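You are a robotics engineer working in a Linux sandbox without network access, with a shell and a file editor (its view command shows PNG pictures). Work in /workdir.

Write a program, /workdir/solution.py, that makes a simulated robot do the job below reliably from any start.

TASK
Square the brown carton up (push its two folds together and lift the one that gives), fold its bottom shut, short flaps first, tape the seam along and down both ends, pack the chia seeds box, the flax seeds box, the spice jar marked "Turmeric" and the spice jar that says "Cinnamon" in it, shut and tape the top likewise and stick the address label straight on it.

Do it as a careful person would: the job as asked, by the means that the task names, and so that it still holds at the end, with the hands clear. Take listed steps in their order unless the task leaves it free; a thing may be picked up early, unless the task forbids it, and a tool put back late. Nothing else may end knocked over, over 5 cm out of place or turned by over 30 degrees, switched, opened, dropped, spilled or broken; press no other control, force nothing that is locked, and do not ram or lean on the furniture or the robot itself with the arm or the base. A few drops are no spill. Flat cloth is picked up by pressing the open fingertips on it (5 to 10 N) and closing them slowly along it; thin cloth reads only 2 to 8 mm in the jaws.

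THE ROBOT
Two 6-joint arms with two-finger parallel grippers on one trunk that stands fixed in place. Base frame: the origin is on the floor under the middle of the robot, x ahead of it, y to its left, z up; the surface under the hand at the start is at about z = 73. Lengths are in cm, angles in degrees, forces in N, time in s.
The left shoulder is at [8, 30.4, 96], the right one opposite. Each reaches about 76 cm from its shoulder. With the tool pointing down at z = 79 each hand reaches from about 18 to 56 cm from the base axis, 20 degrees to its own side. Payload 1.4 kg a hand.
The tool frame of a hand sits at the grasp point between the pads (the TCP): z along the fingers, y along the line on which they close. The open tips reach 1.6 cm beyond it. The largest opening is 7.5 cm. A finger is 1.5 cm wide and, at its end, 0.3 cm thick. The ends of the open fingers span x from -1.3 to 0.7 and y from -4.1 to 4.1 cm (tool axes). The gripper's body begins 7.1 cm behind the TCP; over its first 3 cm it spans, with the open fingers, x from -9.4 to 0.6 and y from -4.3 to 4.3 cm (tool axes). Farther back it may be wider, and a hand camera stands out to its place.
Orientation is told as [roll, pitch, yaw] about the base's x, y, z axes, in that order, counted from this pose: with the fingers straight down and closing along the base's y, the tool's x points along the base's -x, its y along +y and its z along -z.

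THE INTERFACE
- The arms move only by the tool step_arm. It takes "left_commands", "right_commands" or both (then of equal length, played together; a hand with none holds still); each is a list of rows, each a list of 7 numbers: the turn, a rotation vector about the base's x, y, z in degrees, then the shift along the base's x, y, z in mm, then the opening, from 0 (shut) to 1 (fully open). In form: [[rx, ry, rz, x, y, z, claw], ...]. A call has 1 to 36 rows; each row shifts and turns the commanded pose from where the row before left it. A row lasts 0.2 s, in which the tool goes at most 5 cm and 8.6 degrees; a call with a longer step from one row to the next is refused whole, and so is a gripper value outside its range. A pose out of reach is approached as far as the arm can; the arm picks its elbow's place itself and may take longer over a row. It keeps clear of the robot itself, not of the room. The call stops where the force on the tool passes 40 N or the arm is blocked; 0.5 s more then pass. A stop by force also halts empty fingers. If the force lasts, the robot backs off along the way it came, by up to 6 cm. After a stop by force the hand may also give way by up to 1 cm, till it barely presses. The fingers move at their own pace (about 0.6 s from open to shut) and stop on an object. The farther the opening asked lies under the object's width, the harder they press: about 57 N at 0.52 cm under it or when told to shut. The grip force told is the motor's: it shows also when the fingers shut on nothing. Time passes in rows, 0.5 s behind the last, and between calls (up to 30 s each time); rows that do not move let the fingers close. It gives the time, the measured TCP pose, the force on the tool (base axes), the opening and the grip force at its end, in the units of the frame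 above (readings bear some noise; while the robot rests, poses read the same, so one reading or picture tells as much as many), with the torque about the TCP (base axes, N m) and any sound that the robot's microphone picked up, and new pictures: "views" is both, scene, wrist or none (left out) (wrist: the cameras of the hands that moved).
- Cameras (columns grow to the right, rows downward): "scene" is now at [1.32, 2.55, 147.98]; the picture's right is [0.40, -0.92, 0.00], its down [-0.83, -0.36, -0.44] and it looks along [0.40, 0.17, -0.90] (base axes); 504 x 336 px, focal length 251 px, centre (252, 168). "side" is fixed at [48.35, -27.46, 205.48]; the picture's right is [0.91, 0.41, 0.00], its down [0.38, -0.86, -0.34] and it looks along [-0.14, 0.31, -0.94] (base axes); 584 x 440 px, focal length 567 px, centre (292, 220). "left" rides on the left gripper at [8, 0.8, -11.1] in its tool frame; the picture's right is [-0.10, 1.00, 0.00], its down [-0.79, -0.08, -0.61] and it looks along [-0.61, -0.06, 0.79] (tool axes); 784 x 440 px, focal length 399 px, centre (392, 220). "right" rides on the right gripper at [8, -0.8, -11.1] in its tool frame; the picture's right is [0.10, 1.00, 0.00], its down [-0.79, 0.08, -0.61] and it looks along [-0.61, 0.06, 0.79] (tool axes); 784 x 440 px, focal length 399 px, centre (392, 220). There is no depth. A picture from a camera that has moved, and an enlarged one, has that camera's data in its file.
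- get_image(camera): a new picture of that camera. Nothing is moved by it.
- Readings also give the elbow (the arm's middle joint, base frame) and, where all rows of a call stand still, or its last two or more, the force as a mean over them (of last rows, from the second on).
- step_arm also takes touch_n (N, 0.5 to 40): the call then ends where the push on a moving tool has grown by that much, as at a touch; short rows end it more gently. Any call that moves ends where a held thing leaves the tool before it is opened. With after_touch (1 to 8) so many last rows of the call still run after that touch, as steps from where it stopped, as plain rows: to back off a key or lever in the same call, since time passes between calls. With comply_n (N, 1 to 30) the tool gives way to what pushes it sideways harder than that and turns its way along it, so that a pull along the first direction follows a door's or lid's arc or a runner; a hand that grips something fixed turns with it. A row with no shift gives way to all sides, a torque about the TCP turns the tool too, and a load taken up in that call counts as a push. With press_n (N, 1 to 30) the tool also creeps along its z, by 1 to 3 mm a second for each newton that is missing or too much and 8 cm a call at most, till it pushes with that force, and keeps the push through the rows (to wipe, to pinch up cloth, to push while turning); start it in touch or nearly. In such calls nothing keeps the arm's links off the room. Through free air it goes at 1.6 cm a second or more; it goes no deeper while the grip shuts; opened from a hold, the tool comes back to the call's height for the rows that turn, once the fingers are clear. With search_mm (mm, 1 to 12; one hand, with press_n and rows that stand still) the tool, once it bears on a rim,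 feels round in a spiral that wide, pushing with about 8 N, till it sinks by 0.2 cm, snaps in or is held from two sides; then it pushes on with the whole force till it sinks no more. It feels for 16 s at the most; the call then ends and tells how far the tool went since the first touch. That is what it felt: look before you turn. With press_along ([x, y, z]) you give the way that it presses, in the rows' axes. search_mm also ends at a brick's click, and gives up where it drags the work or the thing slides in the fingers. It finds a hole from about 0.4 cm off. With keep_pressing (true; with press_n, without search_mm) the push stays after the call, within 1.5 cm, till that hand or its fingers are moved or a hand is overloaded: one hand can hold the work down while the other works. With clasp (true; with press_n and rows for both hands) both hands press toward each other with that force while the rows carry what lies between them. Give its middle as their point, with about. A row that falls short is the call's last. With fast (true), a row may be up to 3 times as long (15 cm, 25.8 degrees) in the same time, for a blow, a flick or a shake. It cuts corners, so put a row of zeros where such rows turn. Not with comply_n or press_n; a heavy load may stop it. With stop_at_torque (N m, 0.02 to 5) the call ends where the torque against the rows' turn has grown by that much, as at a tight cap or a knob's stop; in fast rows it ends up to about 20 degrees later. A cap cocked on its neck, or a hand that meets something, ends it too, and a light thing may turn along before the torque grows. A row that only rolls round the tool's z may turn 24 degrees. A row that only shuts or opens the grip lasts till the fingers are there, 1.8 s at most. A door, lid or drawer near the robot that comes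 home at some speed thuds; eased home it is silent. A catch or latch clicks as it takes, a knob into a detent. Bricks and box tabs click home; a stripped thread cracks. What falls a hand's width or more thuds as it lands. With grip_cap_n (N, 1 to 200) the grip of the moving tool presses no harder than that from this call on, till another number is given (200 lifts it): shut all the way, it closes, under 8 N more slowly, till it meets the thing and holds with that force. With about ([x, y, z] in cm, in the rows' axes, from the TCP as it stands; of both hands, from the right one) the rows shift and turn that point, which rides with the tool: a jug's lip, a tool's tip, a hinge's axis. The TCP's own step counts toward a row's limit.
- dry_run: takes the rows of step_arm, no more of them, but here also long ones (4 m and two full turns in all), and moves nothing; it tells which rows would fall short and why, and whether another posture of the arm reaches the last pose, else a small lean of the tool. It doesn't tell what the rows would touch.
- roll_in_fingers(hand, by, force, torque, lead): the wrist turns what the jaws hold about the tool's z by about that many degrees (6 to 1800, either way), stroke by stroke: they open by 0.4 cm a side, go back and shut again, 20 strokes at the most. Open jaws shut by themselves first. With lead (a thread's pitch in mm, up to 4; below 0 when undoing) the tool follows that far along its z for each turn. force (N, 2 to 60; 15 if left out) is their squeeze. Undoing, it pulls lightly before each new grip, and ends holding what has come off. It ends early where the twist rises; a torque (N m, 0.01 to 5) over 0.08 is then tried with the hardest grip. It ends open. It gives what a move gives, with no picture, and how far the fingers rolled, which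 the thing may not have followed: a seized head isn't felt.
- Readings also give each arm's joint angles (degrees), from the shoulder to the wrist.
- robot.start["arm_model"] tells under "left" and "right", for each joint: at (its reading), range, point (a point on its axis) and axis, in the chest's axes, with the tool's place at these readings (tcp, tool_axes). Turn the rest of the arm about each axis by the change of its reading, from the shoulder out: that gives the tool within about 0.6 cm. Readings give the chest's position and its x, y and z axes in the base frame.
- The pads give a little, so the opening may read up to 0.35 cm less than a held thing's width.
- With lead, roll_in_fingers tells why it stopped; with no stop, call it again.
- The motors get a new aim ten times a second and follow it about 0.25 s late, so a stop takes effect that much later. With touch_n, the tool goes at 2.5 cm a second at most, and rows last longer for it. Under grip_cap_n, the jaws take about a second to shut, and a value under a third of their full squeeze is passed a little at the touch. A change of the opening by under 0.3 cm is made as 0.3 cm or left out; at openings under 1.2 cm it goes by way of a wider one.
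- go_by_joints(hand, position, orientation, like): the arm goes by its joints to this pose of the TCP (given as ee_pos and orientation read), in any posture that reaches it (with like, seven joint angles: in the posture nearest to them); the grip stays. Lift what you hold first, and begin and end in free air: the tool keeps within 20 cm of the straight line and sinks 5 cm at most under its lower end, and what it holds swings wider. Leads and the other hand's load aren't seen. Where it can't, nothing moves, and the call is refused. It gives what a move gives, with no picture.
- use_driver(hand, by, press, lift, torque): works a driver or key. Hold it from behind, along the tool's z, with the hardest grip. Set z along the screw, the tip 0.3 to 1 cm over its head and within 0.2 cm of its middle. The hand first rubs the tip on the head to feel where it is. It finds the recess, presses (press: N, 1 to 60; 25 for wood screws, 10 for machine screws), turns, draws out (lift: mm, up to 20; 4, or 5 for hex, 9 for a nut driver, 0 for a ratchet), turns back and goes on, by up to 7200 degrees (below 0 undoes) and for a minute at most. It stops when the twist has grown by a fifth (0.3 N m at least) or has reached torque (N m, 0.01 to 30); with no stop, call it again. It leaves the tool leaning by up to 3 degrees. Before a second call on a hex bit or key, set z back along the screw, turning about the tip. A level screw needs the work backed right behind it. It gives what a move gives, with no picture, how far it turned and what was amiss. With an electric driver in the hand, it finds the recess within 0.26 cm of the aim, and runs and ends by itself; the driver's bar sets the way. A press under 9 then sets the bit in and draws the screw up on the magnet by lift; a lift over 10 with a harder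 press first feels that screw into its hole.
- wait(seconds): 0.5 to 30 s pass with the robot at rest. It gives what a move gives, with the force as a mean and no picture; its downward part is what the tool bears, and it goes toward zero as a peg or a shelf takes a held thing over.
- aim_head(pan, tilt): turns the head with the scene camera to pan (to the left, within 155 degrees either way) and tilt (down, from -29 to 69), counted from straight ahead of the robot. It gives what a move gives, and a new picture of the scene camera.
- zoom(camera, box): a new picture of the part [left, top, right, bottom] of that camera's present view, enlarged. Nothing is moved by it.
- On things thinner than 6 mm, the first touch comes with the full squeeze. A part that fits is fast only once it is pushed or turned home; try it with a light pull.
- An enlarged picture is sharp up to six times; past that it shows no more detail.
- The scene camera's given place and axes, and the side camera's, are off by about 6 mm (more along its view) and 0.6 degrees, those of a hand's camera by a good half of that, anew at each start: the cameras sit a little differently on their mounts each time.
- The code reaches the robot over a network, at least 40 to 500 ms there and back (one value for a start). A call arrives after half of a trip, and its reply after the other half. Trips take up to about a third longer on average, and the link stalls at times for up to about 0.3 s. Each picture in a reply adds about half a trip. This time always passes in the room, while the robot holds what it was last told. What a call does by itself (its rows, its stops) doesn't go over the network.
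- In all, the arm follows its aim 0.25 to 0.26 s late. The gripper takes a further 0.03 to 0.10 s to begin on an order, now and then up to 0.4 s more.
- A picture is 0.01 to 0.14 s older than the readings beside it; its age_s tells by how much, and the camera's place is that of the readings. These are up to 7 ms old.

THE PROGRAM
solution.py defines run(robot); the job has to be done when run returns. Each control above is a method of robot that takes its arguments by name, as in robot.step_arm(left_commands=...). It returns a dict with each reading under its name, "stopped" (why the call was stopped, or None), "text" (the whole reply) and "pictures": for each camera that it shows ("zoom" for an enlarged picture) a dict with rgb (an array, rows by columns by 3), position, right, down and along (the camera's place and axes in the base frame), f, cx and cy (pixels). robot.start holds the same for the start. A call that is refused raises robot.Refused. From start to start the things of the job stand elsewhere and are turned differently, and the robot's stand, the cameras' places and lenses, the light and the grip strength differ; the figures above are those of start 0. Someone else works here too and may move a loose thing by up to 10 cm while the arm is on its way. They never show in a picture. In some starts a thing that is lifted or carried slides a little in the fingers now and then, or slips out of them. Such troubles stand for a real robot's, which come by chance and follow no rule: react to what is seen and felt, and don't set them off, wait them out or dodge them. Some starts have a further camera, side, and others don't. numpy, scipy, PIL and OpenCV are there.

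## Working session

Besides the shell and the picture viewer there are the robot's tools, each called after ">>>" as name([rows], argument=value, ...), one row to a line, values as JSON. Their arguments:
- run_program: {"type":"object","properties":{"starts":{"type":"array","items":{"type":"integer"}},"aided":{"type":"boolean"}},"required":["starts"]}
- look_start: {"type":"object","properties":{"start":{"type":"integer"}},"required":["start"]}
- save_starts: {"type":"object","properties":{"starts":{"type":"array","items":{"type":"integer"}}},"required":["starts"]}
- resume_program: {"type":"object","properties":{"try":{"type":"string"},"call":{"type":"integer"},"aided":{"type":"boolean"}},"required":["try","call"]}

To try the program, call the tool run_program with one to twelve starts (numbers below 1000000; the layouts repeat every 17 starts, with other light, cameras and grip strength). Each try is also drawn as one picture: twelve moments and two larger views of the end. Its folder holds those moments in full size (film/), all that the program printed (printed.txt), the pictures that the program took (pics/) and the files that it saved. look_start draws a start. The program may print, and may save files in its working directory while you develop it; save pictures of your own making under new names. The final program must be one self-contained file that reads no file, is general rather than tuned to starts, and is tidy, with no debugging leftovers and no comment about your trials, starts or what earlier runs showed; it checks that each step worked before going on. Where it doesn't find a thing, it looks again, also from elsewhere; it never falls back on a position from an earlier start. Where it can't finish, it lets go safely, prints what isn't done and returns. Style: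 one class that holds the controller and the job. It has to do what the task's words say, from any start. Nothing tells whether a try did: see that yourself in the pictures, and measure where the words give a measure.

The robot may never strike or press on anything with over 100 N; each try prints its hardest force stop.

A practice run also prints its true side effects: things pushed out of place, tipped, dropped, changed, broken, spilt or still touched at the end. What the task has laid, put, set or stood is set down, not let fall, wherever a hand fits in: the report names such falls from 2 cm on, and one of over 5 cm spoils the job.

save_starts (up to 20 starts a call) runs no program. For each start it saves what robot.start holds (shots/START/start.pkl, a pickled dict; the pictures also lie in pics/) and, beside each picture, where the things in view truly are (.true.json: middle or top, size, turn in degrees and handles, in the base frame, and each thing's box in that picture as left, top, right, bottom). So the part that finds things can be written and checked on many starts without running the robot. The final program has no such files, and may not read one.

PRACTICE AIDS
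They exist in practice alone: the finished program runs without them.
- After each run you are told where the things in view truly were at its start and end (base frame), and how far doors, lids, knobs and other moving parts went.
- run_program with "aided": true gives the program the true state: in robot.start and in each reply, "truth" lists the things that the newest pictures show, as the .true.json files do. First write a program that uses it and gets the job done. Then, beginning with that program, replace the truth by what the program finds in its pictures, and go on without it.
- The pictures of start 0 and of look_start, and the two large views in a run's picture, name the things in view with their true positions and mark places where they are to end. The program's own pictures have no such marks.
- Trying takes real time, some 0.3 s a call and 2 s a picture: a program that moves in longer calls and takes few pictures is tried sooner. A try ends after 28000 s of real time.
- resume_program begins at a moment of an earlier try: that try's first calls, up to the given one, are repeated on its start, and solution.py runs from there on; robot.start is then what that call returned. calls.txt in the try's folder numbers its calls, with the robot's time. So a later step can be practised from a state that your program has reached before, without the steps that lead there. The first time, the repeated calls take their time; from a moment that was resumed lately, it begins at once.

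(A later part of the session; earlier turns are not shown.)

```bash
cd /workdir && for s in 1 5 9; do echo == $s; sed -n '/survey t=/,$p' runs/096_start$s/log.txt | cut -c1-170; done
```

```text
== 1
[66] survey t=155 real=141 cpu=31
   check [-0.19 -0.08 -0.69] 0.46 105.83
   width 3.53 [-0.05 -0.07 -0.2 ]
TROUBLE chia seeds box something is in the way of the left hand
   check [-0.67 -0.33  0.3 ] 0.35 113.98
   width 3.52 [ 0.01 -0.08 -0.07]
   down [ 0.1   0.04 -0.07]
LAID flax seeds box (7.4, 3.6, 5.6) [([38.0, 43.3, 75.8], 0.0, 90)]
   found flax seeds box 0.57 [37.97 43.42 53.31] (5.6, 3.6, 7.4)
AFTER flax seeds box (5.6, 3.6, 7.4) [37.97 43.42 53.31] [([38.0, 43.3, 75.8], 0.0, 90)]
   check [-0.15 -0.04 -0.1 ] 0.27 178.12
   width 4.25 [-0.35 -0.08 -0.54]
   down [ 0.08 -0.06  0.16]
LAID turmeric jar (7.4, 4.1, 4.1) []
   found turmeric jar 0.33 [27.55  3.53 38.57] (7.4, 4.1, 4.1)
   stand up turmeric jar left 0.58 [-0.45 -0.36 -0.82] [25.8  -2.66 76.7 ]
   check [-0.39 -0.18 -1.92] 0.40 225.77
   width 4.14 [-0.19  0.05 -0.11]
   down [ 0.06 -0.08  0.16]
   found turmeric jar 0.45 [27.38 -1.09  0.01] (4.1, 4.1, 7.4)
AFTER turmeric jar (4.1, 4.1, 7.4) [27.38 -1.09  0.01] []
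   check [ 0.19  0.02 -0.02] 0.28 157.44
   width 4.14 [-0.14 -0.07 -0.18]
   down [ 0.12 -0.   -0.16]
LAID cinnamon jar (7.4, 4.1, 4.1) []
   found cinnamon jar 0.42 [ 48.66  26.03 114.08] (7.4, 4.1, 4.1)
   stand up cinnamon jar left 0.59 [ 0.17 -0.39 -0.91] [49.9  25.16 77.2 ]
   check [-0.61 -0.23 -0.33] 0.34 197.39
   width 4.11 [-0.05 -0.01 -0.11]
   down [-0.01 -0.06  0.14]
   found cinnamon jar 0.43 [49.07 27.19  0.15] (4.1, 4.1, 7.4)
AFTER cinnamon jar (4.1, 4.1, 7.4) [49.07 27.19  0.15] []
== 5
[68] survey t=158 real=146 cpu=33
   check [ 0.   -0.02 -0.28] 0.56 126.74
   width 5.51 [-0.04  0.03 -0.15]
TROUBLE chia seeds box something is in the way of the left hand
   check [-0.    0.   -0.41] 0.54 113.27
   width 5.49 [-0.09  0.01 -0.22]
TROUBLE flax seeds box something is in the way of the left hand
   check [ 0.04  0.12 -0.05] 0.45 250.25
   width 3.90 [ 0.18 -0.04  0.14]
   down [ 0.43 -0.08  0.3 ]
LAID turmeric jar (7.4, 4.1, 4.1) []
   found turmeric jar 0.27 [ 39.96  26.75 178.12] (7.4, 4.1, 4.1)
   stand up turmeric jar left 0.86 [ 0.42 -0.01 -0.91] [40.36 25.14 76.7 ]
   check [ 0.25 -0.25 -0.14] 0.42 223.08
   width 4.24 [-0.12 -0.03  0.02]
   down [-0.01  0.11  1.71]
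   found turmeric jar 0.41 [39.85 27.2   0.04] (4.1, 4.1, 7.4)
AFTER turmeric jar (4.1, 4.1, 7.4) [39.85 27.2   0.04] []
   check [-0.06  0.09  0.02] 0.45 208.47
   width 3.87 [0.02 0.11 0.02]
[173] STOP ["left joints allow a turn about the tool's z of: [70.0, -170.0]", 'stops so far: 1, the hardest at 40 N', 'stopped in row 3 (left hand): the force on the tool
   left now [19.0, 30.4, 0.0, 155.1, -47.3, 27.6, -42.2] F [-0.5, -0.1, 6.4]
TROUBLE cinnamon jar an arm was stopped: stopped in row 3 (left hand): the force on the tool passed its limit at 40 N (the readings are from after the stop); the commande
== 9
[67] survey t=167 real=148 cpu=34
   check [ 0.01 -0.05  1.53] 0.38 75.81
   width 3.53 [ 0.06 -0.13 -0.2 ]
   down [0.11 0.11 1.97]
LAID chia seeds box (7.4, 3.6, 5.6) [([32.5, -9.4, 75.8], -76.0, 90)]
   found chia seeds box 0.43 [ 33.52  -8.51 127.58] (7.4, 3.6, 5.6)
   stand up chia seeds box right 1.00 [-0.26  0.33 -0.91] [33.53 -6.4  76.7 ]
   check [-0.31 -0.06  0.04] 0.39 120.75
   width 3.53 [-0.13  0.16 -0.1 ]
   down [-0.06 -0.06 -0.25]
   found chia seeds box 0.50 [32.71 -9.43 67.55] (5.6, 3.6, 7.4)
AFTER chia seeds box (5.6, 3.6, 7.4) [32.71 -9.43 67.55] [([31.6, -10.2, 76.7], 67.0, 180)]
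   check [-0.91 -0.06  4.  ] 0.27 35.94
   width 3.54 [-0.14 -0.07 -0.18]
   down [0.12 0.17 0.37]
LAID flax seeds box (7.4, 3.6, 5.6) [([27.7, -17.7, 75.8], 26.0, 90)]
   found flax seeds box 0.52 [ 28.76 -16.93  89.27] (7.4, 3.6, 5.6)
   stand up flax seeds box right 1.00 [ 0.01  0.42 -0.91] [40.3  13.08 77.2 ]
   check [-0.2  -0.06 -0.11] 0.40 120.23
   width 3.52 [-0.02  0.04 -0.17]
   down [0.12 0.22 0.35]
   found flax seeds box 0.42 [38.29 13.11  1.3 ] (5.6, 3.6, 7.4)
AFTER flax seeds box (5.6, 3.6, 7.4) [38.29 13.11  1.3 ] [([37.3, 12.0, 77.2], 1.0, 0)]
   check [ 0.02 -0.17 -0.16] 0.60 114.96
   width 3.85 [0.09 0.15 0.  ]
   down [0.47 0.26 0.38]
LAID turmeric jar (7.4, 4.1, 4.1) []
   found turmeric jar 0.29 [ 38.17  40.23 167.34] (7.4, 4.1, 4.1)
   stand up turmeric jar left 0.95 [ 0.41 -0.09 -0.91] [39.1  38.04 76.7 ]
   check [ 0.08 -0.8   1.78] 0.36 216.55
   width 4.12 [ 0.05  0.04 -0.19]
   down [0.01 0.02 0.22]
   found turmeric jar 0.46 [38.82 41.01 -0.08] (4.1, 4.1, 7.4)
AFTER turmeric jar (4.1, 4.1, 7.4) [38.82 41.01 -0.08] []
   check [-1.41 -0.28  0.02] 0.28 250.76
   width 4.17 [-0.    0.13  0.12]
   down [0.02 0.08 0.78]
LAID cinnamon jar (7.4, 4.1, 4.1) []
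   found cinnamon jar 0.34 [ 34.17   5.43 317.19] (7.4, 4.1, 4.1)
   stand up cinnamon jar right 0.59 [-0.31  0.29 -0.91] [32.84  7.94 77.2 ]
   check [-0.9   0.03 -2.02] 0.18 206.22
TROUBLE cinnamon jar the cinnamon jar is no longer where it was
```

View /workdir/runs/096_start5/film.png

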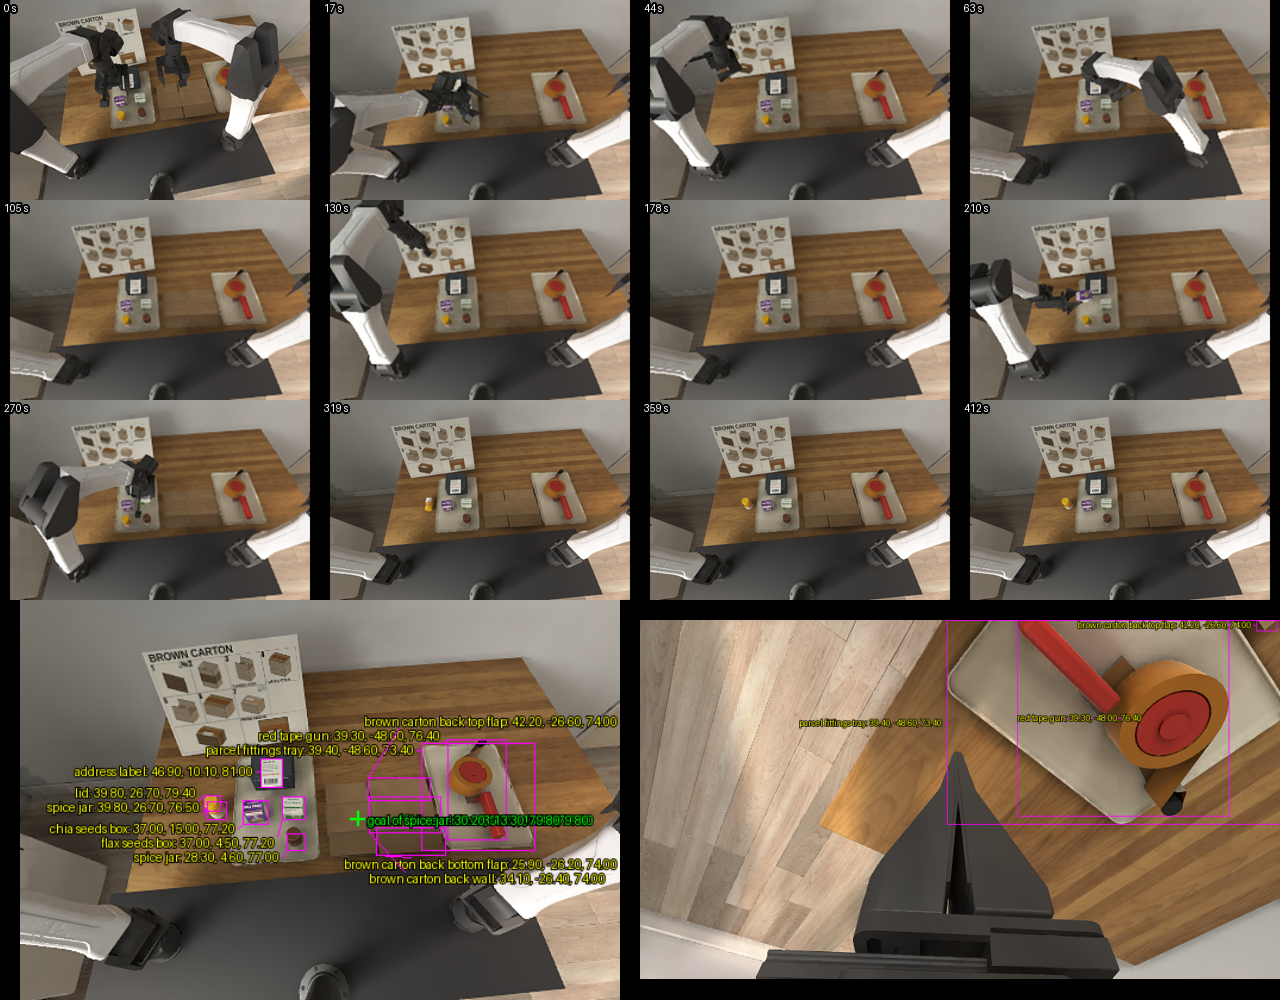

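```bash
cd /workdir && cat > /tmp/v.py <<'E'
from S import *
ims=[]
for f in sorted(glob.glob('runs/096_start*/ov_*.pkl')):
    d=fetch(f); b=Dev.__new__(Dev); b.__dict__.update(d['state']); b.note=lambda *a:None
    name=[n for n in PLACES if n.split()[0] in f][0]
    out=[]
    for size in THINGS[name][2]:
        q,v=max(b.match_thing(name,size,d['P']),key=lambda x:x[0]); out.append((q,v,size))
    print(f[8:],d['lie'],[(round(q,2),v.round(1).tolist()) for q,v,_ in out])
    if name not in JARS:
      for q,v,size in out[:2]:
        im=d['P']['rgb'].copy(); K=5
        c=project(d['P'],np.r_[v[:2],76]).astype(int); lo=np.maximum(c-45,0)
        im=cv2.resize(im[lo[1]:lo[1]+90,lo[0]:lo[0]+90],None,fx=3,fy=3,interpolation=cv2.INTER_CUBIC)
        m=b.model_of(name,v,size); pts=edge_points(d['P'],m,v,.1)[0](v)
        for p in (project(d['P'],pts)+.5-lo)*3: cv2.circle(im,(int(p[0]),int(p[1])),1,(255,0,0),-1)
        ims.append(im)
from PIL import Image
Image.fromarray(np.vstack([np.hstack(ims[0::2]),np.hstack(ims[1::2])])).save('view/a.png')
E
./py /tmp/v.py
```

```text
_start1/ov_cinnamon.pkl (7.4, 4.1, 4.1) [(np.float64(0.19), [46.3, 23.7, 0.0]), (np.float64(0.42), [48.7, 26.0, 114.1])]
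_start1/ov_flax.pkl (7.4, 3.6, 5.6) [(np.float64(0.57), [38.0, 43.4, 53.3]), (np.float64(0.56), [38.4, 44.0, 52.9]), (np.float64(0.35), [40.2, 44.7, 52.1])]
_start1/ov_turmeric.pkl (7.4, 4.1, 4.1) [(np.float64(0.17), [25.6, 2.6, 0.0]), (np.float64(0.33), [27.5, 3.5, 38.6])]
_start5/ov_turmeric.pkl (7.4, 4.1, 4.1) [(np.float64(0.14), [35.6, 25.1, -0.1]), (np.float64(0.27), [40.0, 26.8, 178.1])]
_start9/ov_chia.pkl (7.4, 3.6, 5.6) [(np.float64(0.24), [32.1, -7.7, 128.1]), (np.float64(0.43), [33.5, -8.5, 127.6]), (np.float64(0.2), [34.4, -23.2, 137.7])]
_start9/ov_cinnamon.pkl (7.4, 4.1, 4.1) [(np.float64(0.14), [33.4, 3.6, 0.0]), (np.float64(0.34), [34.2, 5.4, 317.2])]
_start9/ov_flax.pkl (7.4, 3.6, 5.6) [(np.float64(0.33), [36.9, 1.1, 0.5]), (np.float64(0.52), [28.8, -16.9, 89.3]), (np.float64(0.27), [28.6, -16.9, 90.3])]
_start9/ov_turmeric.pkl (7.4, 4.1, 4.1) [(np.float64(0.1), [37.7, 36.7, 0.4]), (np.float64(0.29), [38.2, 40.2, 167.3])]
```

View /workdir/view/a.png

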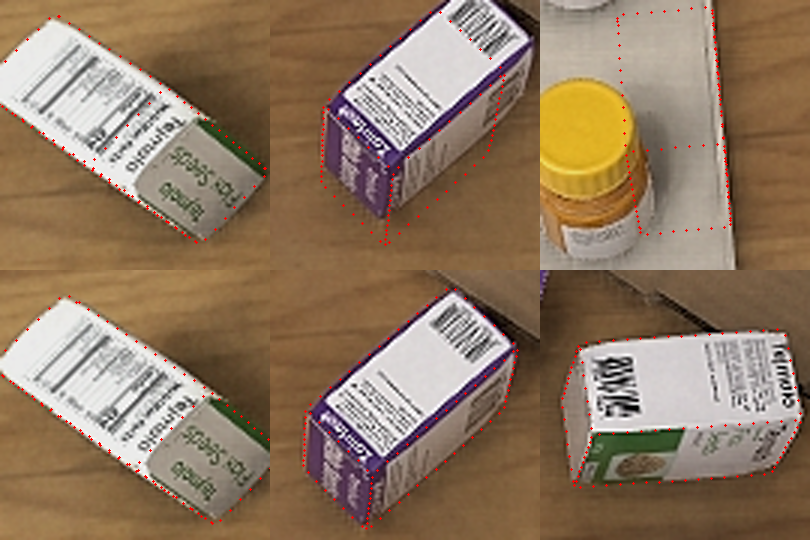

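```bash
cd /workdir && cat > /tmp/e.py <<'E'
from tools.ed import sub
K='src/k_pack.py'
s=open(K).read()
a=s.index('    def check_thing('); b=s.index('    def goods_plan(')
s=s[:a]+'''    def check_thing(self, name, hand):
        """Looks at a thing with the head and with a hand close to it. Returns the shift from where it was thought to be."""
        known, size = self.things[name], self.sizes[name]
        others = self.obstacles([name, 'table', 'trays', 'robot', 'room'])
        pictures = [dict(picture, solids=others)
                    for picture in (self.hand_picture(hand), self.look(corners(self.solids[name][0])))]
        fits = {posture: fit_model(pictures, self.model_of(name, known, posture), known, (.6, .6, 4), (.4, .2, .1, .05))
                for posture in self.dropped.get(name, [size])}
        values, quality = fits[size]
        seen = sum(edge_points(picture, self.model_of(name, known), known, .05)[2] for picture in pictures)
        self.note('check', values - known, quality, seen, *[q for _, q in fits.values()] * (len(fits) > 1))
        best = max(fits, key=lambda posture: fits[posture][1])
        if fits[best][1] > max(quality + .03, .25):
            self.dropped[name] = [best]
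            raise Trouble(f'the {name} rests on another side')
        if seen > 12 and quality < (.12 if fallen(size) else .2) * seen / (seen + 10):
            raise Trouble(f'the {name} is no longer where it was')
        return np.r_[(values - known)[:2], 0] * (seen > 12)

'''+s[b:]
s=s.replace('''        self.load[hand] = None
        upside_down''','''        self.load[hand] = None
        lowering = np.minimum(lowering, self.rate(hand, lowered[:, -1:] @ grip, self.solids['table'] + self.solids['trays'], other=()))
        upside_down''')
s=s.replace('''        self.park()
        self.find_things([name], self.overview())
''','''        self.park()
        self.dropped[name] = THINGS[name][2]
        self.find_things([name], self.overview())
''')
open(K,'w').write(s)
sub('src/f_survey.py',"sizes = THINGS[name][2][:None if name in self.dropped else 1]","sizes = self.dropped.get(name, [self.sizes[name]])")
sub('src/c_control.py',"self.dropped = set()","self.dropped = {}  # for goods that have slipped from a hand, the sizes in which they may now be seen")
sub('src/m_job.py',"self.dropped.add(name)","self.dropped[name] = THINGS[name][2]")
sub('dev/fall.py',"b.dropped.add(name)","b.dropped[name] = THINGS[name][2]")
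sub('dev/fall.py',"""            if fallen(b.sizes[name]): b.stand_goods_up(name)
""","""            if not fallen(b.sizes[name]): print('TROUBLE taken for upright')
            def go():
                if fallen(b.sizes[name]): return b.stand_goods_up(name)
                plan = b.best_plan('x', b.standing_plans(name, b.free_spots(name, 'left'), [0, 180], [(15, 1)])); b.carry_goods(name, plan['hand'], plan['grip'], plan['take'], plan['lowered'])
            b.insist(go)
""")
sub('dev/fall.py',"for name in PLACES:","for name in list(PLACES)[:2] * 2:")
sub('dev/fall.py',"size = b.sizes[name]; flat","b.dropped.pop(name, 0); size = b.sizes[name]; flat")
sub('dev/fall.py',"print('TROUBLE', name, e); b.free_hands()","print('TROUBLE', name, e); b.sizes[name] = THINGS[name][2][0]; b.recover()")
sub('dev/fall.py',"print(*[l[:150] for l in L if l.startswith(('LAID', 'AFTER', 'TROUBLE', 'Trace'))], L[-1][:90], sep='\\n')","print(L[-1][:90])")
E
PYTHONPATH=. python3 /tmp/e.py; ./build dev/fall.py
```

```text
(no output)
```

>>> run_program(starts=[1,5])

```text
start 1: the program ran to its end; ended at 532 s after 279 calls; force stops 0; side effects: none; picture: runs/097_start1/film.png
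truly, at the start (base frame, cm): brown carton middle [40.9, -8.2, 73.2], turned -102.0 degrees; chia seeds box middle [47.4, 16.7, 77.2], turned 97.0 degrees; brown carton inside top [36.8, -7.4, 79.8], turned -102.0 degrees; flax seeds box middle [46.8, 27.3, 77.2], turned 88.0 degrees; spice jar middle [55.9, 17.3, 77.0], turned 103.0 degrees; spice jar middle [55.3, 27.8, 77.0], turned 85.0 degrees; address label middle [37.0, 21.3, 81.0], turned 93.0 degrees; brown carton left bottom flap middle [33.8, -4.2, 73.8], turned to 0.0 degrees (shut 90.0, open 0.0); brown carton front bottom flap middle [32.9, -6.6, 73.2], turned to 0.0 degrees (shut 90.0, open 0.0); brown carton left wall middle [41.4, -5.8, 73.8], turned to 2.0 degrees (shut 90.0, open 0.0); brown carton back bottom flap middle [30.3, -19.3, 74.0], turned to 0.0 degrees (shut 90.0, open 0.0); brown carton back wall middle [38.3, -20.9, 74.0], turned to 178.0 degrees (shut 90.0, open 0.0); brown carton left top flap middle [49.0, -7.3, 73.8], turned to 0.0 degrees (shut 90.0, open 0.0); brown carton front top flap middle [48.9, -9.8, 73.2], turned to 0.0 degrees (shut 90.0, open 0.0); label feeder middle [33.2, 21.1, 77.2], turned 93.0 degrees; brown carton back top flap middle [46.3, -22.6, 74.0], turned to 0.0 degrees (shut 90.0, open 0.0)
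truly, at the end (base frame, cm): chia seeds box middle [37.0, 43.7, 76.7], turned -156.0 degrees; brown carton inside top [36.8, -7.4, 79.8], turned -102.0 degrees; flax seeds box middle [48.0, 20.2, 76.3], turned -176.0 degrees; spice jar middle [55.9, 17.3, 77.0], turned 103.0 degrees; spice jar middle [55.3, 27.8, 77.0], turned 85.0 degrees; address label middle [37.0, 21.3, 81.0], turned 93.0 degrees; red tape gun middle [44.1, -48.7, 76.4], turned 11.0 degrees; parcel fittings tray middle [44.3, -49.2, 73.4], turned -79.0 degrees; label feeder middle [33.2, 21.1, 77.2], turned 93.0 degrees
truly, parts that move: brown carton left bottom flap turns from 90 (shut) to 0 (open) degrees: 0 at the start, 0 to 0 on the way, 0 at the end; brown carton front bottom flap turns from 90 (shut) to 0 (open) degrees: 0 at the start, 0 to 0 on the way, 0 at the end; brown carton left wall turns from 90 (shut) to 0 (open) degrees: 2 at the start, 2 to 2 on the way, 2 at the end; brown carton back bottom flap turns from 90 (shut) to 0 (open) degrees: 0 at the start, 0 to 0 on the way, 0 at the end; brown carton back wall turns from 90 (shut) to 0 (open) degrees: 178 at the start, 178 to 178 on the way, 178 at the end; brown carton left top flap turns from 90 (shut) to 0 (open) degrees: 0 at the start, 0 to 0 on the way, 0 at the end; brown carton front top flap turns from 90 (shut) to 0 (open) degrees: 0 at the start, 0 to 0 on the way, 0 at the end; brown carton back top flap turns from 90 (shut) to 0 (open) degrees: 0 at the start, 0 to 0 on the way, 0 at the end
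  SEARCH q=1.33 at [41.  -7.9 79.8] yaw -102.0 skew 4 up [-0.  0. -0.  0.] [279]

start 5: the program ran to its end; ended at 577 s after 306 calls; force stops 0; side effects: none; picture: runs/097_start5/film.png
truly, at the start (base frame, cm): brown carton middle [34.4, -13.4, 73.2], turned -92.0 degrees; chia seeds box middle [36.9, 15.4, 77.2], turned -87.0 degrees; brown carton inside top [30.2, -13.3, 79.8], turned -92.0 degrees; flax seeds box middle [36.7, 4.7, 77.2], turned -96.0 degrees; spice jar middle [28.4, 15.4, 77.0], turned -81.0 degrees; spice jar middle [28.2, 4.9, 77.0], turned -99.0 degrees; address label middle [46.9, 10.1, 81.0], turned -91.0 degrees; lid middle [28.4, 15.4, 79.9], turned -81.0 degrees; lid middle [28.2, 4.9, 79.9], turned -99.0 degrees; brown carton left wall middle [34.5, -10.9, 73.8], turned to 2.0 degrees (shut 90.0, open 0.0); brown carton left bottom flap middle [26.7, -10.7, 73.8], turned to 0.0 degrees (shut 90.0, open 0.0); brown carton front bottom flap middle [26.3, -13.2, 73.2], turned to 0.0 degrees (shut 90.0, open 0.0); brown carton left top flap middle [42.2, -11.1, 73.8], turned to 0.0 degrees (shut 90.0, open 0.0); parcel parts tray middle [40.8, 10.2, 73.4], turned -91.0 degrees; brown carton front top flap middle [42.5, -13.6, 73.2], turned to 0.0 degrees (shut 90.0, open 0.0); brown carton back wall middle [34.1, -26.4, 74.0], turned to 178.0 degrees (shut 90.0, open 0.0)
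truly, at the end (base frame, cm): chia seeds box middle [37.5, 42.9, 76.7], turned -128.0 degrees; brown carton inside top [30.2, -13.3, 79.8], turned -92.0 degrees; flax seeds box middle [36.3, 15.1, 77.2], turned 94.0 degrees; spice jar middle [28.4, 15.4, 77.0], turned -81.0 degrees; spice jar middle [28.2, 4.9, 77.0], turned -99.0 degrees; address label middle [46.9, 10.1, 81.0], turned -91.0 degrees; red tape gun middle [39.3, -48.0, 76.4], turned -3.0 degrees; parcel fittings tray middle [39.4, -48.6, 73.4], turned -93.0 degrees; brown carton back bottom flap middle [25.9, -26.2, 74.0], turned to 0.0 degrees (shut 90.0, open 0.0); brown carton back wall middle [34.1, -26.4, 74.0], turned to 178.0 degrees (shut 90.0, open 0.0); brown carton back top flap middle [42.2, -26.6, 74.0], turned to 0.0 degrees (shut 90.0, open 0.0); lid middle [28.4, 15.4, 79.9], turned -81.0 degrees
truly, parts that move: brown carton left wall turns from 90 (shut) to 0 (open) degrees: 2 at the start, 2 to 2 on the way, 2 at the end; brown carton left bottom flap turns from 90 (shut) to 0 (open) degrees: 0 at the start, 0 to 0 on the way, 0 at the end; brown carton front bottom flap turns from 90 (shut) to 0 (open) degrees: 0 at the start, 0 to 0 on the way, 0 at the end; brown carton left top flap turns from 90 (shut) to 0 (open) degrees: 0 at the start, 0 to 0 on the way, 0 at the end; brown carton front top flap turns from 90 (shut) to 0 (open) degrees: 0 at the start, 0 to 0 on the way, 0 at the end; brown carton back wall turns from 90 (shut) to 0 (open) degrees: 178 at the start, 178 to 178 on the way, 178 at the end; brown carton back bottom flap turns from 90 (shut) to 0 (open) degrees: 0 at the start, 0 to 0 on the way, 0 at the end; brown carton back top flap turns from 90 (shut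) to 0 (open) degrees: 0 at the start, 0 to 0 on the way, 0 at the end
  SEARCH q=1.36 at [ 34.2 -13.2  79.8] yaw -92.0 skew 5 up [ 0. -0.  0.  0.] [306]
```

```bash
cd /workdir && for s in 1 5; do echo == $s; sed -n '/survey t=/,$p' runs/097_start$s/log.txt | grep -v "width\|SEARCH\|found.*jar\|found label" | cut -c1-150; done
```

```text
== 1
[66] survey t=156 real=127 cpu=32
   check [-0.04 -0.04 -0.83] 0.45 101.03
   down [-0.01 -0.02  0.33]
LAID chia seeds box (7.4, 3.6, 5.6) []
   found chia seeds box 0.46 [ 39.51  40.72 108.1 ] (7.4, 3.6, 5.6)
   stand up chia seeds box left 1.00 [ 0.18 -0.55 -0.82] [40.65 41.91 76.7 ]
   check [ 0.05  0.03 -0.63] 0.37 125.41 0.28 0.37 0.27
   down [0.66 0.28 0.79]
   found chia seeds box 0.50 [38.62 41.38 22.07] (5.6, 3.6, 7.4)
AFTER chia seeds box (5.6, 3.6, 7.4) [38.62 41.38 22.07] []
   check [-0.51 -0.26  0.99] 0.37 103.91
   down [0.06 0.05 0.16]
LAID flax seeds box (7.4, 3.6, 5.6) []
   found flax seeds box 0.43 [40.62 23.59  3.65] (7.4, 5.6, 3.6)
   TROUBLE found no way to stand the flax seeds box up
   found chia seeds box 0.51 [38.63 41.4  21.96] (5.6, 3.6, 7.4)
   found flax seeds box 0.43 [40.62 23.66  2.46] (7.4, 5.6, 3.6)
   TROUBLE found no way to stand the flax seeds box up
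   found chia seeds box 0.50 [38.62 41.38 21.95] (5.6, 3.6, 7.4)
   found flax seeds box 0.43 [40.63 23.66  2.47] (7.4, 5.6, 3.6)
   TROUBLE found no way to stand the flax seeds box up
   found chia seeds box 0.50 [38.63 41.38 22.12] (5.6, 3.6, 7.4)
   found flax seeds box 0.43 [40.63 23.65  2.53] (7.4, 5.6, 3.6)
   TROUBLE found no way to stand the flax seeds box up
   found chia seeds box 0.50 [38.63 41.38 22.  ] (5.6, 3.6, 7.4)
   found flax seeds box 0.43 [40.62 23.59  3.72] (7.4, 5.6, 3.6)
   TROUBLE found no way to stand the flax seeds box up
AFTER flax seeds box (7.4, 5.6, 3.6) [40.62 23.59  3.72] []
   check [ 0.19  0.09 -1.24] 0.46 91.85
   down [ 0.17  0.06 -0.02]
LAID chia seeds box (7.4, 3.6, 5.6) []
   found chia seeds box 0.46 [ 38.63  42.   109.56] (7.4, 3.6, 5.6)
   stand up chia seeds box left 1.00 [ 0.19 -0.54 -0.82] [40.62 42.98 76.7 ]
   check [-0.34 -0.18  2.62] 0.05 125.56 0.07 0.05 0.04
   TROUBLE the chia seeds box is no longer where it was
   found chia seeds box 0.46 [ 30.78  45.11 108.91] (7.4, 3.6, 5.6)
   found flax seeds box 0.43 [40.62 23.66  2.45] (7.4, 5.6, 3.6)
   stand up chia seeds box left 1.00 [-0.19  0.54 -0.82] [39.55 45.15 76.7 ]
   check [-0.45 -0.41  0.71] 0.35 81.60 0.24 0.35 0.29
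   down [0.36 0.2  0.3 ]
   found chia seeds box 0.46 [37.38 44.37 22.15] (5.6, 3.6, 7.4)
AFTER chia seeds box (5.6, 3.6, 7.4) [37.38 44.37 22.15] []
TROUBLE flax seeds box found no way to lay
   found flax seeds box 0.14 [60.54 19.37 76.33] (5.6, 3.6, 7.4)
   found chia seeds box 0.46 [37.38 44.37 22.18] (5.6, 3.6, 7.4)
== 5
[68] survey t=159 real=132 cpu=33
   check [ 0.24 -0.18  0.17] 0.48 59.88
   down [-0.07 -0.06  0.16]
LAID chia seeds box (7.4, 5.6, 3.6) []
   found chia seeds box 0.52 [ 38.37  29.24 117.13] (7.4, 5.6, 3.6)
   stand up chia seeds box left 0.68 [ 0.26 -0.51 -0.82] [40.66 34.62 76.7 ]
   check [-0.08 -0.08  1.33] 0.48 127.63 0.21 0.22 0.48
   down [0.34 0.04 0.38]
   found chia seeds box 0.50 [39.71 36.51 38.95] (5.6, 3.6, 7.4)
AFTER chia seeds box (5.6, 3.6, 7.4) [39.71 36.51 38.95] []
   check [ 0.   -0.1  -0.42] 0.44 49.76
   down [-0.13 -0.1   0.2 ]
LAID flax seeds box (7.4, 5.6, 3.6) []
   found flax seeds box 0.42 [36.28 18.15 98.55] (7.4, 5.6, 3.6)
   stand up flax seeds box left 0.38 [ 0.06 -0.42 -0.91] [37.74 15.22 77.2 ]
   check [-0.06 -0.03 -0.43] 0.41 130.65 0.21 0.23 0.41
   down [-0.06 -0.05  0.19]
   found flax seeds box 0.32 [38.23 17.78  8.03] (7.4, 3.6, 5.6)
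   TROUBLE the flax seeds box does not stand
   found chia seeds box 0.52 [39.71 36.52 38.83] (5.6, 3.6, 7.4)
   found flax seeds box 0.32 [38.22 17.78  8.03] (7.4, 3.6, 5.6)
   stand up flax seeds box left 1.00 [ 0.57  0.08 -0.82] [36.43 14.41 77.2 ]
   check [ 0.06 -0.4  -1.11] 0.32 78.65 0.31 0.32 0.20
   down [ 0.15 -0.02 -0.11]
   found flax seeds box 0.41 [38.15 18.17 67.69] (7.4, 3.6, 5.6)
   TROUBLE the flax seeds box does not stand
   found chia seeds box 0.51 [39.72 36.54 38.59] (5.6, 3.6, 7.4)
   found flax seeds box 0.41 [38.15 18.17 67.77] (7.4, 3.6, 5.6)
   stand up flax seeds box left 1.00 [-0.22 -0.53 -0.82] [36.69 12.21 77.2 ]
   check [-0.01 -0.02 -1.81] 0.41 122.79 0.22 0.41 0.18
   down [-0.15 -0.02  0.06]
   found flax seeds box 0.32 [27.12  0.37 -0.93] (5.6, 3.6, 7.4)
AFTER flax seeds box (5.6, 3.6, 7.4) [27.12  0.37 -0.93] []
   check [-0.   -0.33  2.65] 0.47 130.35
   down [0.47 0.29 0.12]
LAID chia seeds box (7.4, 5.6, 3.6) []
   found chia seeds box 0.54 [ 37.57  42.6  171.47] (7.4, 5.6, 3.6)
   stand up chia seeds box left 0.68 [ 0.57 -0.09 -0.82] [38.93 41.9  76.7 ]
   check [-0.07 -0.25  1.53] 0.42 136.30 0.19 0.23 0.42
   down [0.26 0.1  0.58]
   found chia seeds box 0.52 [37.49 43.72 51.35] (5.6, 3.6, 7.4)
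AFTER chia seeds box (5.6, 3.6, 7.4) [37.49 43.72 51.35] []
TROUBLE flax seeds box found no way to lay
   found flax seeds box 0.30 [27.    0.37 -1.2 ] (5.6, 3.6, 7.4)
   found chia seeds box 0.51 [37.5  43.72 51.47] (5.6, 3.6, 7.4)
```

```bash
cd /workdir && grep "found flax" runs/09[67]_start*/log.txt | awk -F: '!s[$1]++' | cut -c1-120; cat > /tmp/v.py <<'E'
from S import *
from PIL import Image
ims=[]
for run,f in (('097_start5','ov_chia'),('097_start1','ov_flax')):
    d=fetch(f'runs/{run}/{f}.pkl'); b=Dev.__new__(Dev); b.__dict__.update(d['state']); b.note=lambda *a:None
    name='flax seeds box'; b.dropped[name]=THINGS[name][2]
    if run[-1]=='5': b.things[name]=np.array([36.3,15,0]); b.solids['chia seeds box']=[]
    P=d['P']; c=project(P,np.array([38,12 if run[-1]=='5' else 20,76.])).astype(int); lo=np.maximum(c-115,0)
    im=cv2.resize(P['rgb'][lo[1]:lo[1]+230,lo[0]:lo[0]+230],None,fx=2.6,fy=2.6,interpolation=cv2.INTER_CUBIC)
    for size,col in zip(THINGS[name][2],[(255,0,0),(0,160,0),(0,0,255)]):
        F=sorted(b.match_thing(name,size,P),key=lambda x:-x[0]); print(run,size,[(round(float(q),2),v.round(1).tolist()) for q,v in F])
        v=F[0][1]; pts=edge_points(dict(P,solids=b.solids['label']),b.model_of(name,v,size),v,.1)[0](v)
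        for p in (project(P,pts)+.5-lo)*2.6: cv2.circle(im,(int(p[0]),int(p[1])),1,col,-1)
    ims.append(im)
Image.fromarray(np.hstack(ims)).save('view/a.png')
E
./py /tmp/v.py
```

```text
runs/096_start1/log.txt:   found flax seeds box 0.46 [47.11 27.81 87.77] (5.6, 3.6, 7.4)
runs/096_start5/log.txt:   found flax seeds box 0.47 [36.36  5.   83.68] (5.6, 3.6, 7.4)
runs/096_start9/log.txt:   found flax seeds box 0.39 [45.79 12.95 -4.19] (5.6, 3.6, 7.4)
runs/097_start1/log.txt:   found flax seeds box 0.46 [47.05 27.87 87.85] (5.6, 3.6, 7.4)
runs/097_start5/log.txt:   found flax seeds box 0.47 [36.35  5.03 83.71] (5.6, 3.6, 7.4)
097_start5 (5.6, 3.6, 7.4) [(0.31, [27.1, 0.4, -0.9]), (0.3, [51.3, 1.0, 89.0]), (0.23, [60.7, 1.4, 89.0]), (0.23, [50.3, -0.0, -0.8])]
097_start5 (7.4, 3.6, 5.6) [(0.31, [37.3, 16.8, 91.9]), (0.19, [37.1, 15.3, 80.0]), (0.16, [45.5, 18.6, -0.8]), (0.12, [45.4, 17.8, 15.6])]
097_start5 (7.4, 5.6, 3.6) [(0.23, [37.0, 17.1, 93.1]), (0.21, [36.5, 16.2, 4.3]), (0.18, [44.7, 18.0, 90.7]), (0.13, [43.2, 18.3, 13.6])]
097_start1 (5.6, 3.6, 7.4) [(0.15, [60.5, 19.3, 76.4]), (0.12, [53.3, 11.5, 2.5]), (0.1, [53.0, 20.3, 21.3]), (0.09, [61.8, 19.7, 12.3])]
097_start1 (7.4, 3.6, 5.6) [(0.4, [48.4, 20.7, 77.1]), (0.2, [50.6, 22.0, 163.2]), (0.17, [55.2, 22.8, 94.3]), (0.07, [53.4, 20.6, 24.6])]
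097_start1 (7.4, 5.6, 3.6) [(0.43, [40.6, 23.6, 3.6]), (0.22, [48.8, 21.5, 80.6]), (0.12, [55.0, 22.5, 6.1]), (0.04, [56.2, 23.5, 108.2])]
```

View /workdir/view/a.png

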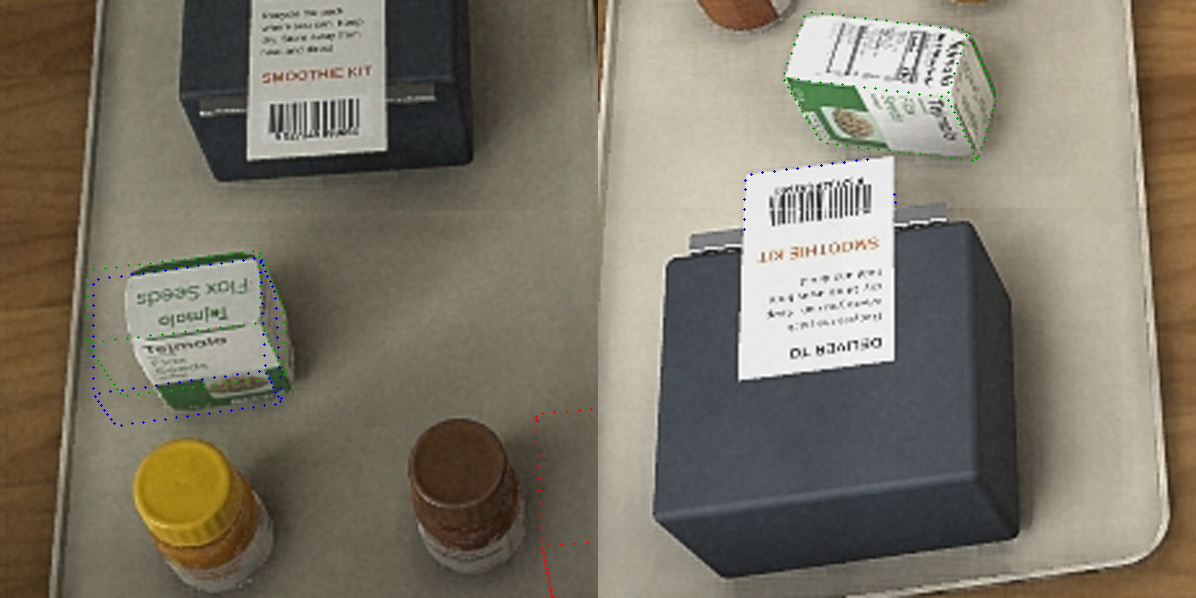

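```bash
cd /workdir && cat > /tmp/e.py <<'E'
from tools.ed import sub
V='src/b_vision.py'
sub(V,"""        fields[blur] = tensor[..., :2]""","""        if 'explained' in picture:
            ridge *= 1 - cv2.resize(picture['explained'][:height * step, :width * step], (width, height))
        fields[blur] = tensor[..., :2]""")
F='src/f_survey.py'
sub(F,"""        others = [solid for other in (*THINGS, 'card') if other != name for solid in self.solids.get(other, [])]
        for solid in others + [box""","""        for solid in picture['solids'] + [box""")
sub(F,"""            values, quality = fit_model([dict(picture, solids=others)], self.model_of(name, points[i], size),
                                        (*points[i, :2], yaws[k]), (.6, .6, 8), (.3, .15, .08))""","""            values, quality = fit_model([picture], self.model_of(name, points[i], size), (*points[i, :2], yaws[k]),
                                        (.6, .6, 8), (.3, .15, .08))""")
sub(F,"""        scores = np.array([scan(picture, model, np.r_[middle, yaw], points - (*middle, level)) for yaw in yaws]) + likeness
""","""        scores = likeness + [scan(dict(picture, solids=[]), model, np.r_[middle, yaw], points - (*middle, level)) for yaw in yaws]
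""")
sub(F,"""        sizes = self.dropped.get(name, [self.sizes[name]])
""","""        others = [solid for other in (*THINGS, 'card') if other != name for solid in self.solids.get(other, [])]
        frame, half = self.solids['trays'][0]
        outer, inner = (silhouette(picture, [(frame, half + (margin, margin, 0))]) for margin in (.5, -1))
        explained = cv2.dilate((silhouette(picture, others) | outer & ~inner).astype(np.float32), np.ones((5, 5)))
        picture = dict(picture, solids=others, explained=explained, fields={})
        sizes = self.dropped.get(name, [self.sizes[name]])
""")
E
PYTHONPATH=. python3 /tmp/e.py; ./build dev/all.py; ls runs/087_start98/st_* | head -2; cat > tools/refind.py <<'E'
from S import *
def survey_pic(run):
    st=sorted(glob.glob(f'runs/{run}/st_*'))[0]; n=int(st.split('st_')[-1][:4]); b=bot(run,n)
    calls=[l.split()[-1] for l in open(f'runs/{run}/calls.txt')]
    Z_=sorted(int(f.split('/')[-1].split('_')[0]) for f in glob.glob(f'runs/{run}/pics/*_zoom.png'))
    zi=np.cumsum([c=='zoom' for c in calls])-1
    k=n-1; N=[]
    while calls[k]!='zoom': k-=1
    while calls[k]=='zoom': N.insert(0,Z_[zi[k]]); k-=1
    return b,mosaic(run,N,b)
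for run in sys.argv[1:]:
    run=run.split('/')[-1]
    try: b,P=survey_pic(run)
    except Exception as e: print(run,'skip',e); continue
    b.sizes={n:THINGS[n][2][0] for n in THINGS}; b.dropped={}; old=dict(b.things); out=[]
    b.note=lambda *a: out.append(a)
    s=run
    for mode in (0,1):
      for n in THINGS:
        if mode and n=='label': continue
        b.dropped={n:THINGS[n][2]} if mode else {}
        try: b.find_thing(n,P); d=np.hypot(*(b.things[n]-old[n])[:2]); s+=' %.2f%s'%(out[-1][2],'' if d<.25 and not(n!='label' and fallen(b.sizes[n])) else '(!%.1f %s)'%(d,b.sizes[n]))
        except Trouble: s+=' FAIL'
        b.sizes[n]=THINGS[n][2][0]; b.note_thing(n,old[n])
      s+=' |'
    print(s,flush=True)
E
(./py tools/refind.py runs/087_start* > /tmp/r1.txt 2>&1 &) ; sed -i "s/F=sorted(b.match_thing.*/b.note=lambda *a:print(run,a[2:]); b.dropped[name]=[size]; t=b.things[name]; b.find_thing(name,P); b.things[name]=t; continue/" /tmp/v.py; ./py /tmp/v.py 2>&1 | tail; sleep 200; cat /tmp/r1.txt
```

```text
runs/087_start98/st_0066_00looktablover.pkl
runs/087_start98/st_0141_01squaup.pkl
097_start5 (np.float64(0.42144888464394914), array([36.29, 15.59, 93.55]), (5.6, 3.6, 7.4))
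097_start5 (np.float64(0.27174029642285447), array([36.83, 16.72, 94.07]), (7.4, 3.6, 5.6))
097_start5 (np.float64(0.21775021923882168), array([36.99, 16.6 , 95.21]), (7.4, 5.6, 3.6))
097_start1 (np.float64(0.25073274540236695), array([47.26, 20.86, 76.23]), (5.6, 3.6, 7.4))
097_start1 (np.float64(0.3876717419205229), array([48.36, 20.68, 77.05]), (7.4, 3.6, 5.6))
097_start1 (np.float64(0.2021144082760234), array([48.74, 21.52, 78.55]), (7.4, 5.6, 3.6))
087_start151 0.48 0.41 0.29 0.34 0.19(!3.4 (4.1, 4.1, 7.4)) | 0.41 0.29 0.34 0.19(!3.4 (4.1, 4.1, 7.4)) |
087_start152 0.41 0.42 0.35 0.38 0.33(!0.5 (4.1, 4.1, 7.4)) | 0.42 0.35 0.38 0.33(!0.5 (4.1, 4.1, 7.4)) |
087_start85 0.39 0.36 0.32 0.26(!0.8 (4.1, 4.1, 7.4)) 0.39 | 0.36 0.32 0.26(!0.8 (4.1, 4.1, 7.4)) 0.39 |
087_start86 0.46 0.37 0.31 0.27 0.22(!1.2 (4.1, 4.1, 7.4)) | 0.37 0.31 0.27 0.22(!1.2 (4.1, 4.1, 7.4)) |
087_start87 0.48 0.44 0.32 0.45 0.32(!0.6 (4.1, 4.1, 7.4)) | 0.44 0.32 0.45 0.32(!0.6 (4.1, 4.1, 7.4)) |
087_start90 0.42 0.53 0.47 0.41 0.36 | 0.53 0.47 0.41 0.36 |
087_start91 0.38 0.37 0.39 0.29(!0.3 (4.1, 4.1, 7.4)) 0.37 | 0.37 0.39 0.29(!0.3 (4.1, 4.1, 7.4)) 0.37 |
087_start94 0.50 0.41 0.29 0.41 0.34 | 0.41 0.30(!1.8 (7.4, 3.6, 5.6)) 0.41 0.34 |
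087_start95 0.39(!1.1 (9.0, 5.8, 7.5)) 0.52 0.46 0.36 0.36 | 0.52 0.46 0.36 0.36 |
087_start97 0.42 0.45 0.37 0.39 0.32(!0.7 (4.1, 4.1, 7.4)) | 0.45 0.37 0.39 0.32(!0.7 (4.1, 4.1, 7.4)) |
087_start98 0.46 0.38 0.41 0.24 0.24 | 0.38 0.41 0.24 0.24 |
087_start99 0.38(!1.2 (9.0, 5.8, 7.5)) 0.45 0.46 0.44 0.37 | 0.45 0.46 0.44 0.37 |
```

```bash
cd /workdir && sed -i "s/explained=explained, fields={})/explained=explained * 0, fields={})/" src/f_survey.py && ./build dev/all.py && ./py tools/refind.py runs/087_start{151,152,85,86,94,95,99} 2>&1; sed -i "s/explained=explained \* 0, fields={})/explained=explained, fields={})/" src/f_survey.py
```

```text
087_start151 0.54 0.41 0.37 0.43 0.37 | 0.41 0.40(!7.2 (7.4, 5.6, 3.6)) 0.43 0.37 |
087_start152 0.45 0.43 0.43 0.38 0.38 | 0.43 0.43 0.38 0.38 |
087_start85 0.47 0.45 0.34 0.38 0.39 | 0.45 0.34 0.38 0.39 |
087_start86 0.49 0.47 0.41 0.37 0.40 | 0.47 0.41 0.37 0.40 |
087_start94 0.53 0.41 0.39 0.41 0.34 | 0.41 0.39 0.41 0.35(!2.2 (7.4, 4.1, 4.1)) |
087_start95 0.50 0.52 0.46 0.36 0.36 | 0.52 0.46 0.36 0.36 |
087_start99 0.48 0.45 0.46 0.44 0.37 | 0.45 0.46 0.44 0.37 |
```

```bash
cd /workdir && cat > /tmp/e.py <<'E'
from tools.ed import sub
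sub('src/b_vision.py',"ridge *= 1 - cv2.resize(picture['explained'][:height * step, :width * step], (width, height))","ridge *= 1 - cv2.resize(picture['explained'][:height * step, :width * step], (width, height)) / 2")
sub('src/f_survey.py',"found.append((quality + likeness[i], values))","found.append((quality + likeness[i] - .04 * fallen(size), values))")
E
PYTHONPATH=. python3 /tmp/e.py; ./build dev/all.py; (./py tools/refind.py runs/087_start* > /tmp/r1.txt 2>&1 &) ;  ./py /tmp/v.py 2>&1 | tail | cut -c1-110; ls -d runs/0[678]*_start* | awk -F_ '{print $1}' | uniq -c | awk '$1>5'; sleep 150; cat /tmp/r1.txt
```

```text
097_start5 (np.float64(0.42144888464394914), array([36.29, 15.59, 93.55]), (5.6, 3.6, 7.4))
097_start5 (np.float64(0.2451597856320142), array([36.85, 16.75, 93.8 ]), (7.4, 3.6, 5.6))
097_start5 (np.float64(0.1794994365641634), array([36.99, 16.6 , 95.22]), (7.4, 5.6, 3.6))
097_start1 (np.float64(0.2499092892258835), array([47.27, 20.88, 76.03]), (5.6, 3.6, 7.4))
097_start1 (np.float64(0.35093112120728576), array([48.36, 20.68, 77.09]), (7.4, 3.6, 5.6))
097_start1 (np.float64(0.1708852590807597), array([48.74, 21.52, 78.74]), (7.4, 5.6, 3.6))
      6 runs/068
     12 runs/070
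     12 runs/079
     12 runs/082
     12 runs/083
     12 runs/087
087_start151 0.51 0.41 0.33 0.39 0.28 | 0.41 0.33 0.39 0.28 |
087_start152 0.43 0.43 0.39 0.38 0.34(!0.6 (4.1, 4.1, 7.4)) | 0.43 0.39 0.38 0.34(!0.6 (4.1, 4.1, 7.4)) |
087_start85 0.43 0.40 0.33 0.32 0.39 | 0.40 0.33 0.32 0.39 |
087_start86 0.48 0.41 0.36 0.35 0.29 | 0.41 0.36 0.35 0.29 |
087_start87 0.50 0.44 0.35 0.45 0.32(!0.6 (4.1, 4.1, 7.4)) | 0.44 0.35 0.45 0.32(!0.6 (4.1, 4.1, 7.4)) |
087_start90 0.45 0.53 0.47 0.41 0.36 | 0.53 0.47 0.41 0.36 |
087_start91 0.43 0.41 0.39 0.31 0.37 | 0.41 0.39 0.31 0.37 |
087_start94 0.51 0.41 0.34 0.41 0.34 | 0.41 0.34 0.41 0.34 |
087_start95 0.44 0.52 0.46 0.36 0.36 | 0.52 0.46 0.36 0.36 |
087_start97 0.44 0.45 0.42 0.39 0.36 | 0.45 0.42 0.39 0.36 |
087_start98 0.50 0.41 0.41 0.30 0.27 | 0.41 0.41 0.30 0.27 |
087_start99 0.43 0.45 0.46 0.44 0.37 | 0.45 0.46 0.44 0.37 |
```

```bash
cd /workdir && cat > /tmp/e.py <<'E'
from tools.ed import sub
sub('src/f_survey.py',"""        frame, half = self.solids['trays'][0]
        outer, inner = (silhouette(picture, [(frame, half + (margin, margin, 0))]) for margin in (.5, -1))
        explained = cv2.dilate((silhouette(picture, others) | outer & ~inner).astype(np.float32), np.ones((5, 5)))
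        picture = dict(picture, solids=others, explained=explained, fields={})
""","""        picture = dict(picture, solids=others)
        if name in self.dropped or self.sizes[name] in PACKET_SIZES:
            frame, half = self.solids['trays'][0]
            outer, inner = (silhouette(picture, [(frame, half + (margin, margin, 0))]) for margin in (.5, -1))
            explained = (silhouette(picture, others) | outer & ~inner).astype(np.float32)
            picture.update(explained=cv2.dilate(explained, np.ones((5, 5))), fields={})
""")
sub('src/b_vision.py','''    """How clearly an edge runs through each pixel, as a vector that points at twice the angle of its normal."""''','''    """How clearly an edge runs through each pixel, as a vector that points at twice the angle of its normal.

    Edges that other things explain count half.
    """''')
E
PYTHONPATH=. python3 /tmp/e.py; ./build dev/all.py; (./py tools/refind.py runs/083_start* runs/079_start* > /tmp/r1.txt 2>&1 &) ; ./py tools/refind.py runs/082_start* runs/070_start* > /tmp/r2.txt 2>&1; sleep 20; cat /tmp/r1.txt /tmp/r2.txt | grep '!\|FAIL\|skip'; cat /tmp/r1.txt /tmp/r2.txt | wc -l;  cat /tmp/r1.txt /tmp/r2.txt | awk '{print $4}' | sort | head -5 | xargs
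```

```text
083_start68 0.45 0.35 0.34 0.36 0.36 | 0.35 0.34 0.30(!0.7 (4.1, 4.1, 7.4)) 0.36 |
083_start70 0.51 0.49 0.33 0.45 0.39 | 0.49 0.33 0.45 0.29(!0.6 (4.1, 4.1, 7.4)) |
083_start76 0.46 0.50 0.45 0.45 0.34(!0.4 (4.1, 4.1, 7.4)) | 0.50 0.45 0.45 0.34(!0.4 (4.1, 4.1, 7.4)) |
083_start80 0.42 0.42 0.41 0.35 0.34 | 0.42 0.41 0.35 0.30(!0.7 (4.1, 4.1, 7.4)) |
083_start83 0.47 0.41 0.28(!5.7 (5.6, 3.6, 7.4)) 0.38 0.38 | 0.41 0.28(!5.7 (5.6, 3.6, 7.4)) 0.32 0.21(!1.3 (4.1, 4.1, 7.4)) |
079_start35 skip list index out of range
079_start43 0.50 0.45 0.34(!15.4 (5.6, 3.6, 7.4)) 0.47 0.36 | 0.45 0.34(!15.4 (5.6, 3.6, 7.4)) 0.42 0.28(!0.6 (4.1, 4.1, 7.4)) |
079_start47 0.54 0.33(!0.4 (5.6, 3.6, 7.4)) 0.42 0.34 0.34 | 0.33(!0.4 (5.6, 3.6, 7.4)) 0.42 0.28 0.30 |
079_start49 0.55 0.39 0.31 0.40 0.38 | 0.39 0.31 0.34(!0.3 (4.1, 4.1, 7.4)) 0.21(!3.5 (4.1, 4.1, 7.4)) |
082_start51 0.47 0.41 0.32 0.40 0.36 | 0.41 0.32 0.30(!0.5 (4.1, 4.1, 7.4)) 0.36 |
082_start52 0.57 0.38 0.35(!9.5 (5.6, 3.6, 7.4)) 0.39 0.40 | 0.38 0.35(!9.5 (5.6, 3.6, 7.4)) 0.33 0.32 |
082_start64 0.53 0.40 0.38 0.32 0.29 | 0.40 0.38 0.28(!0.4 (4.1, 4.1, 7.4)) 0.26(!0.4 (4.1, 4.1, 7.4)) |
082_start66 0.52 0.41 0.28(!9.3 (5.6, 3.6, 7.4)) 0.40 0.36 | 0.41 0.28(!9.3 (5.6, 3.6, 7.4)) 0.34 0.21(!1.1 (4.1, 4.1, 7.4)) |
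070_start23 0.48 0.39 0.41 0.35 0.37 | 0.39 0.41 0.27(!0.3 (4.1, 4.1, 7.4)) 0.37 |
48
(5.6, 0.28 0.28(!5.7 0.28(!9.3 0.29
```

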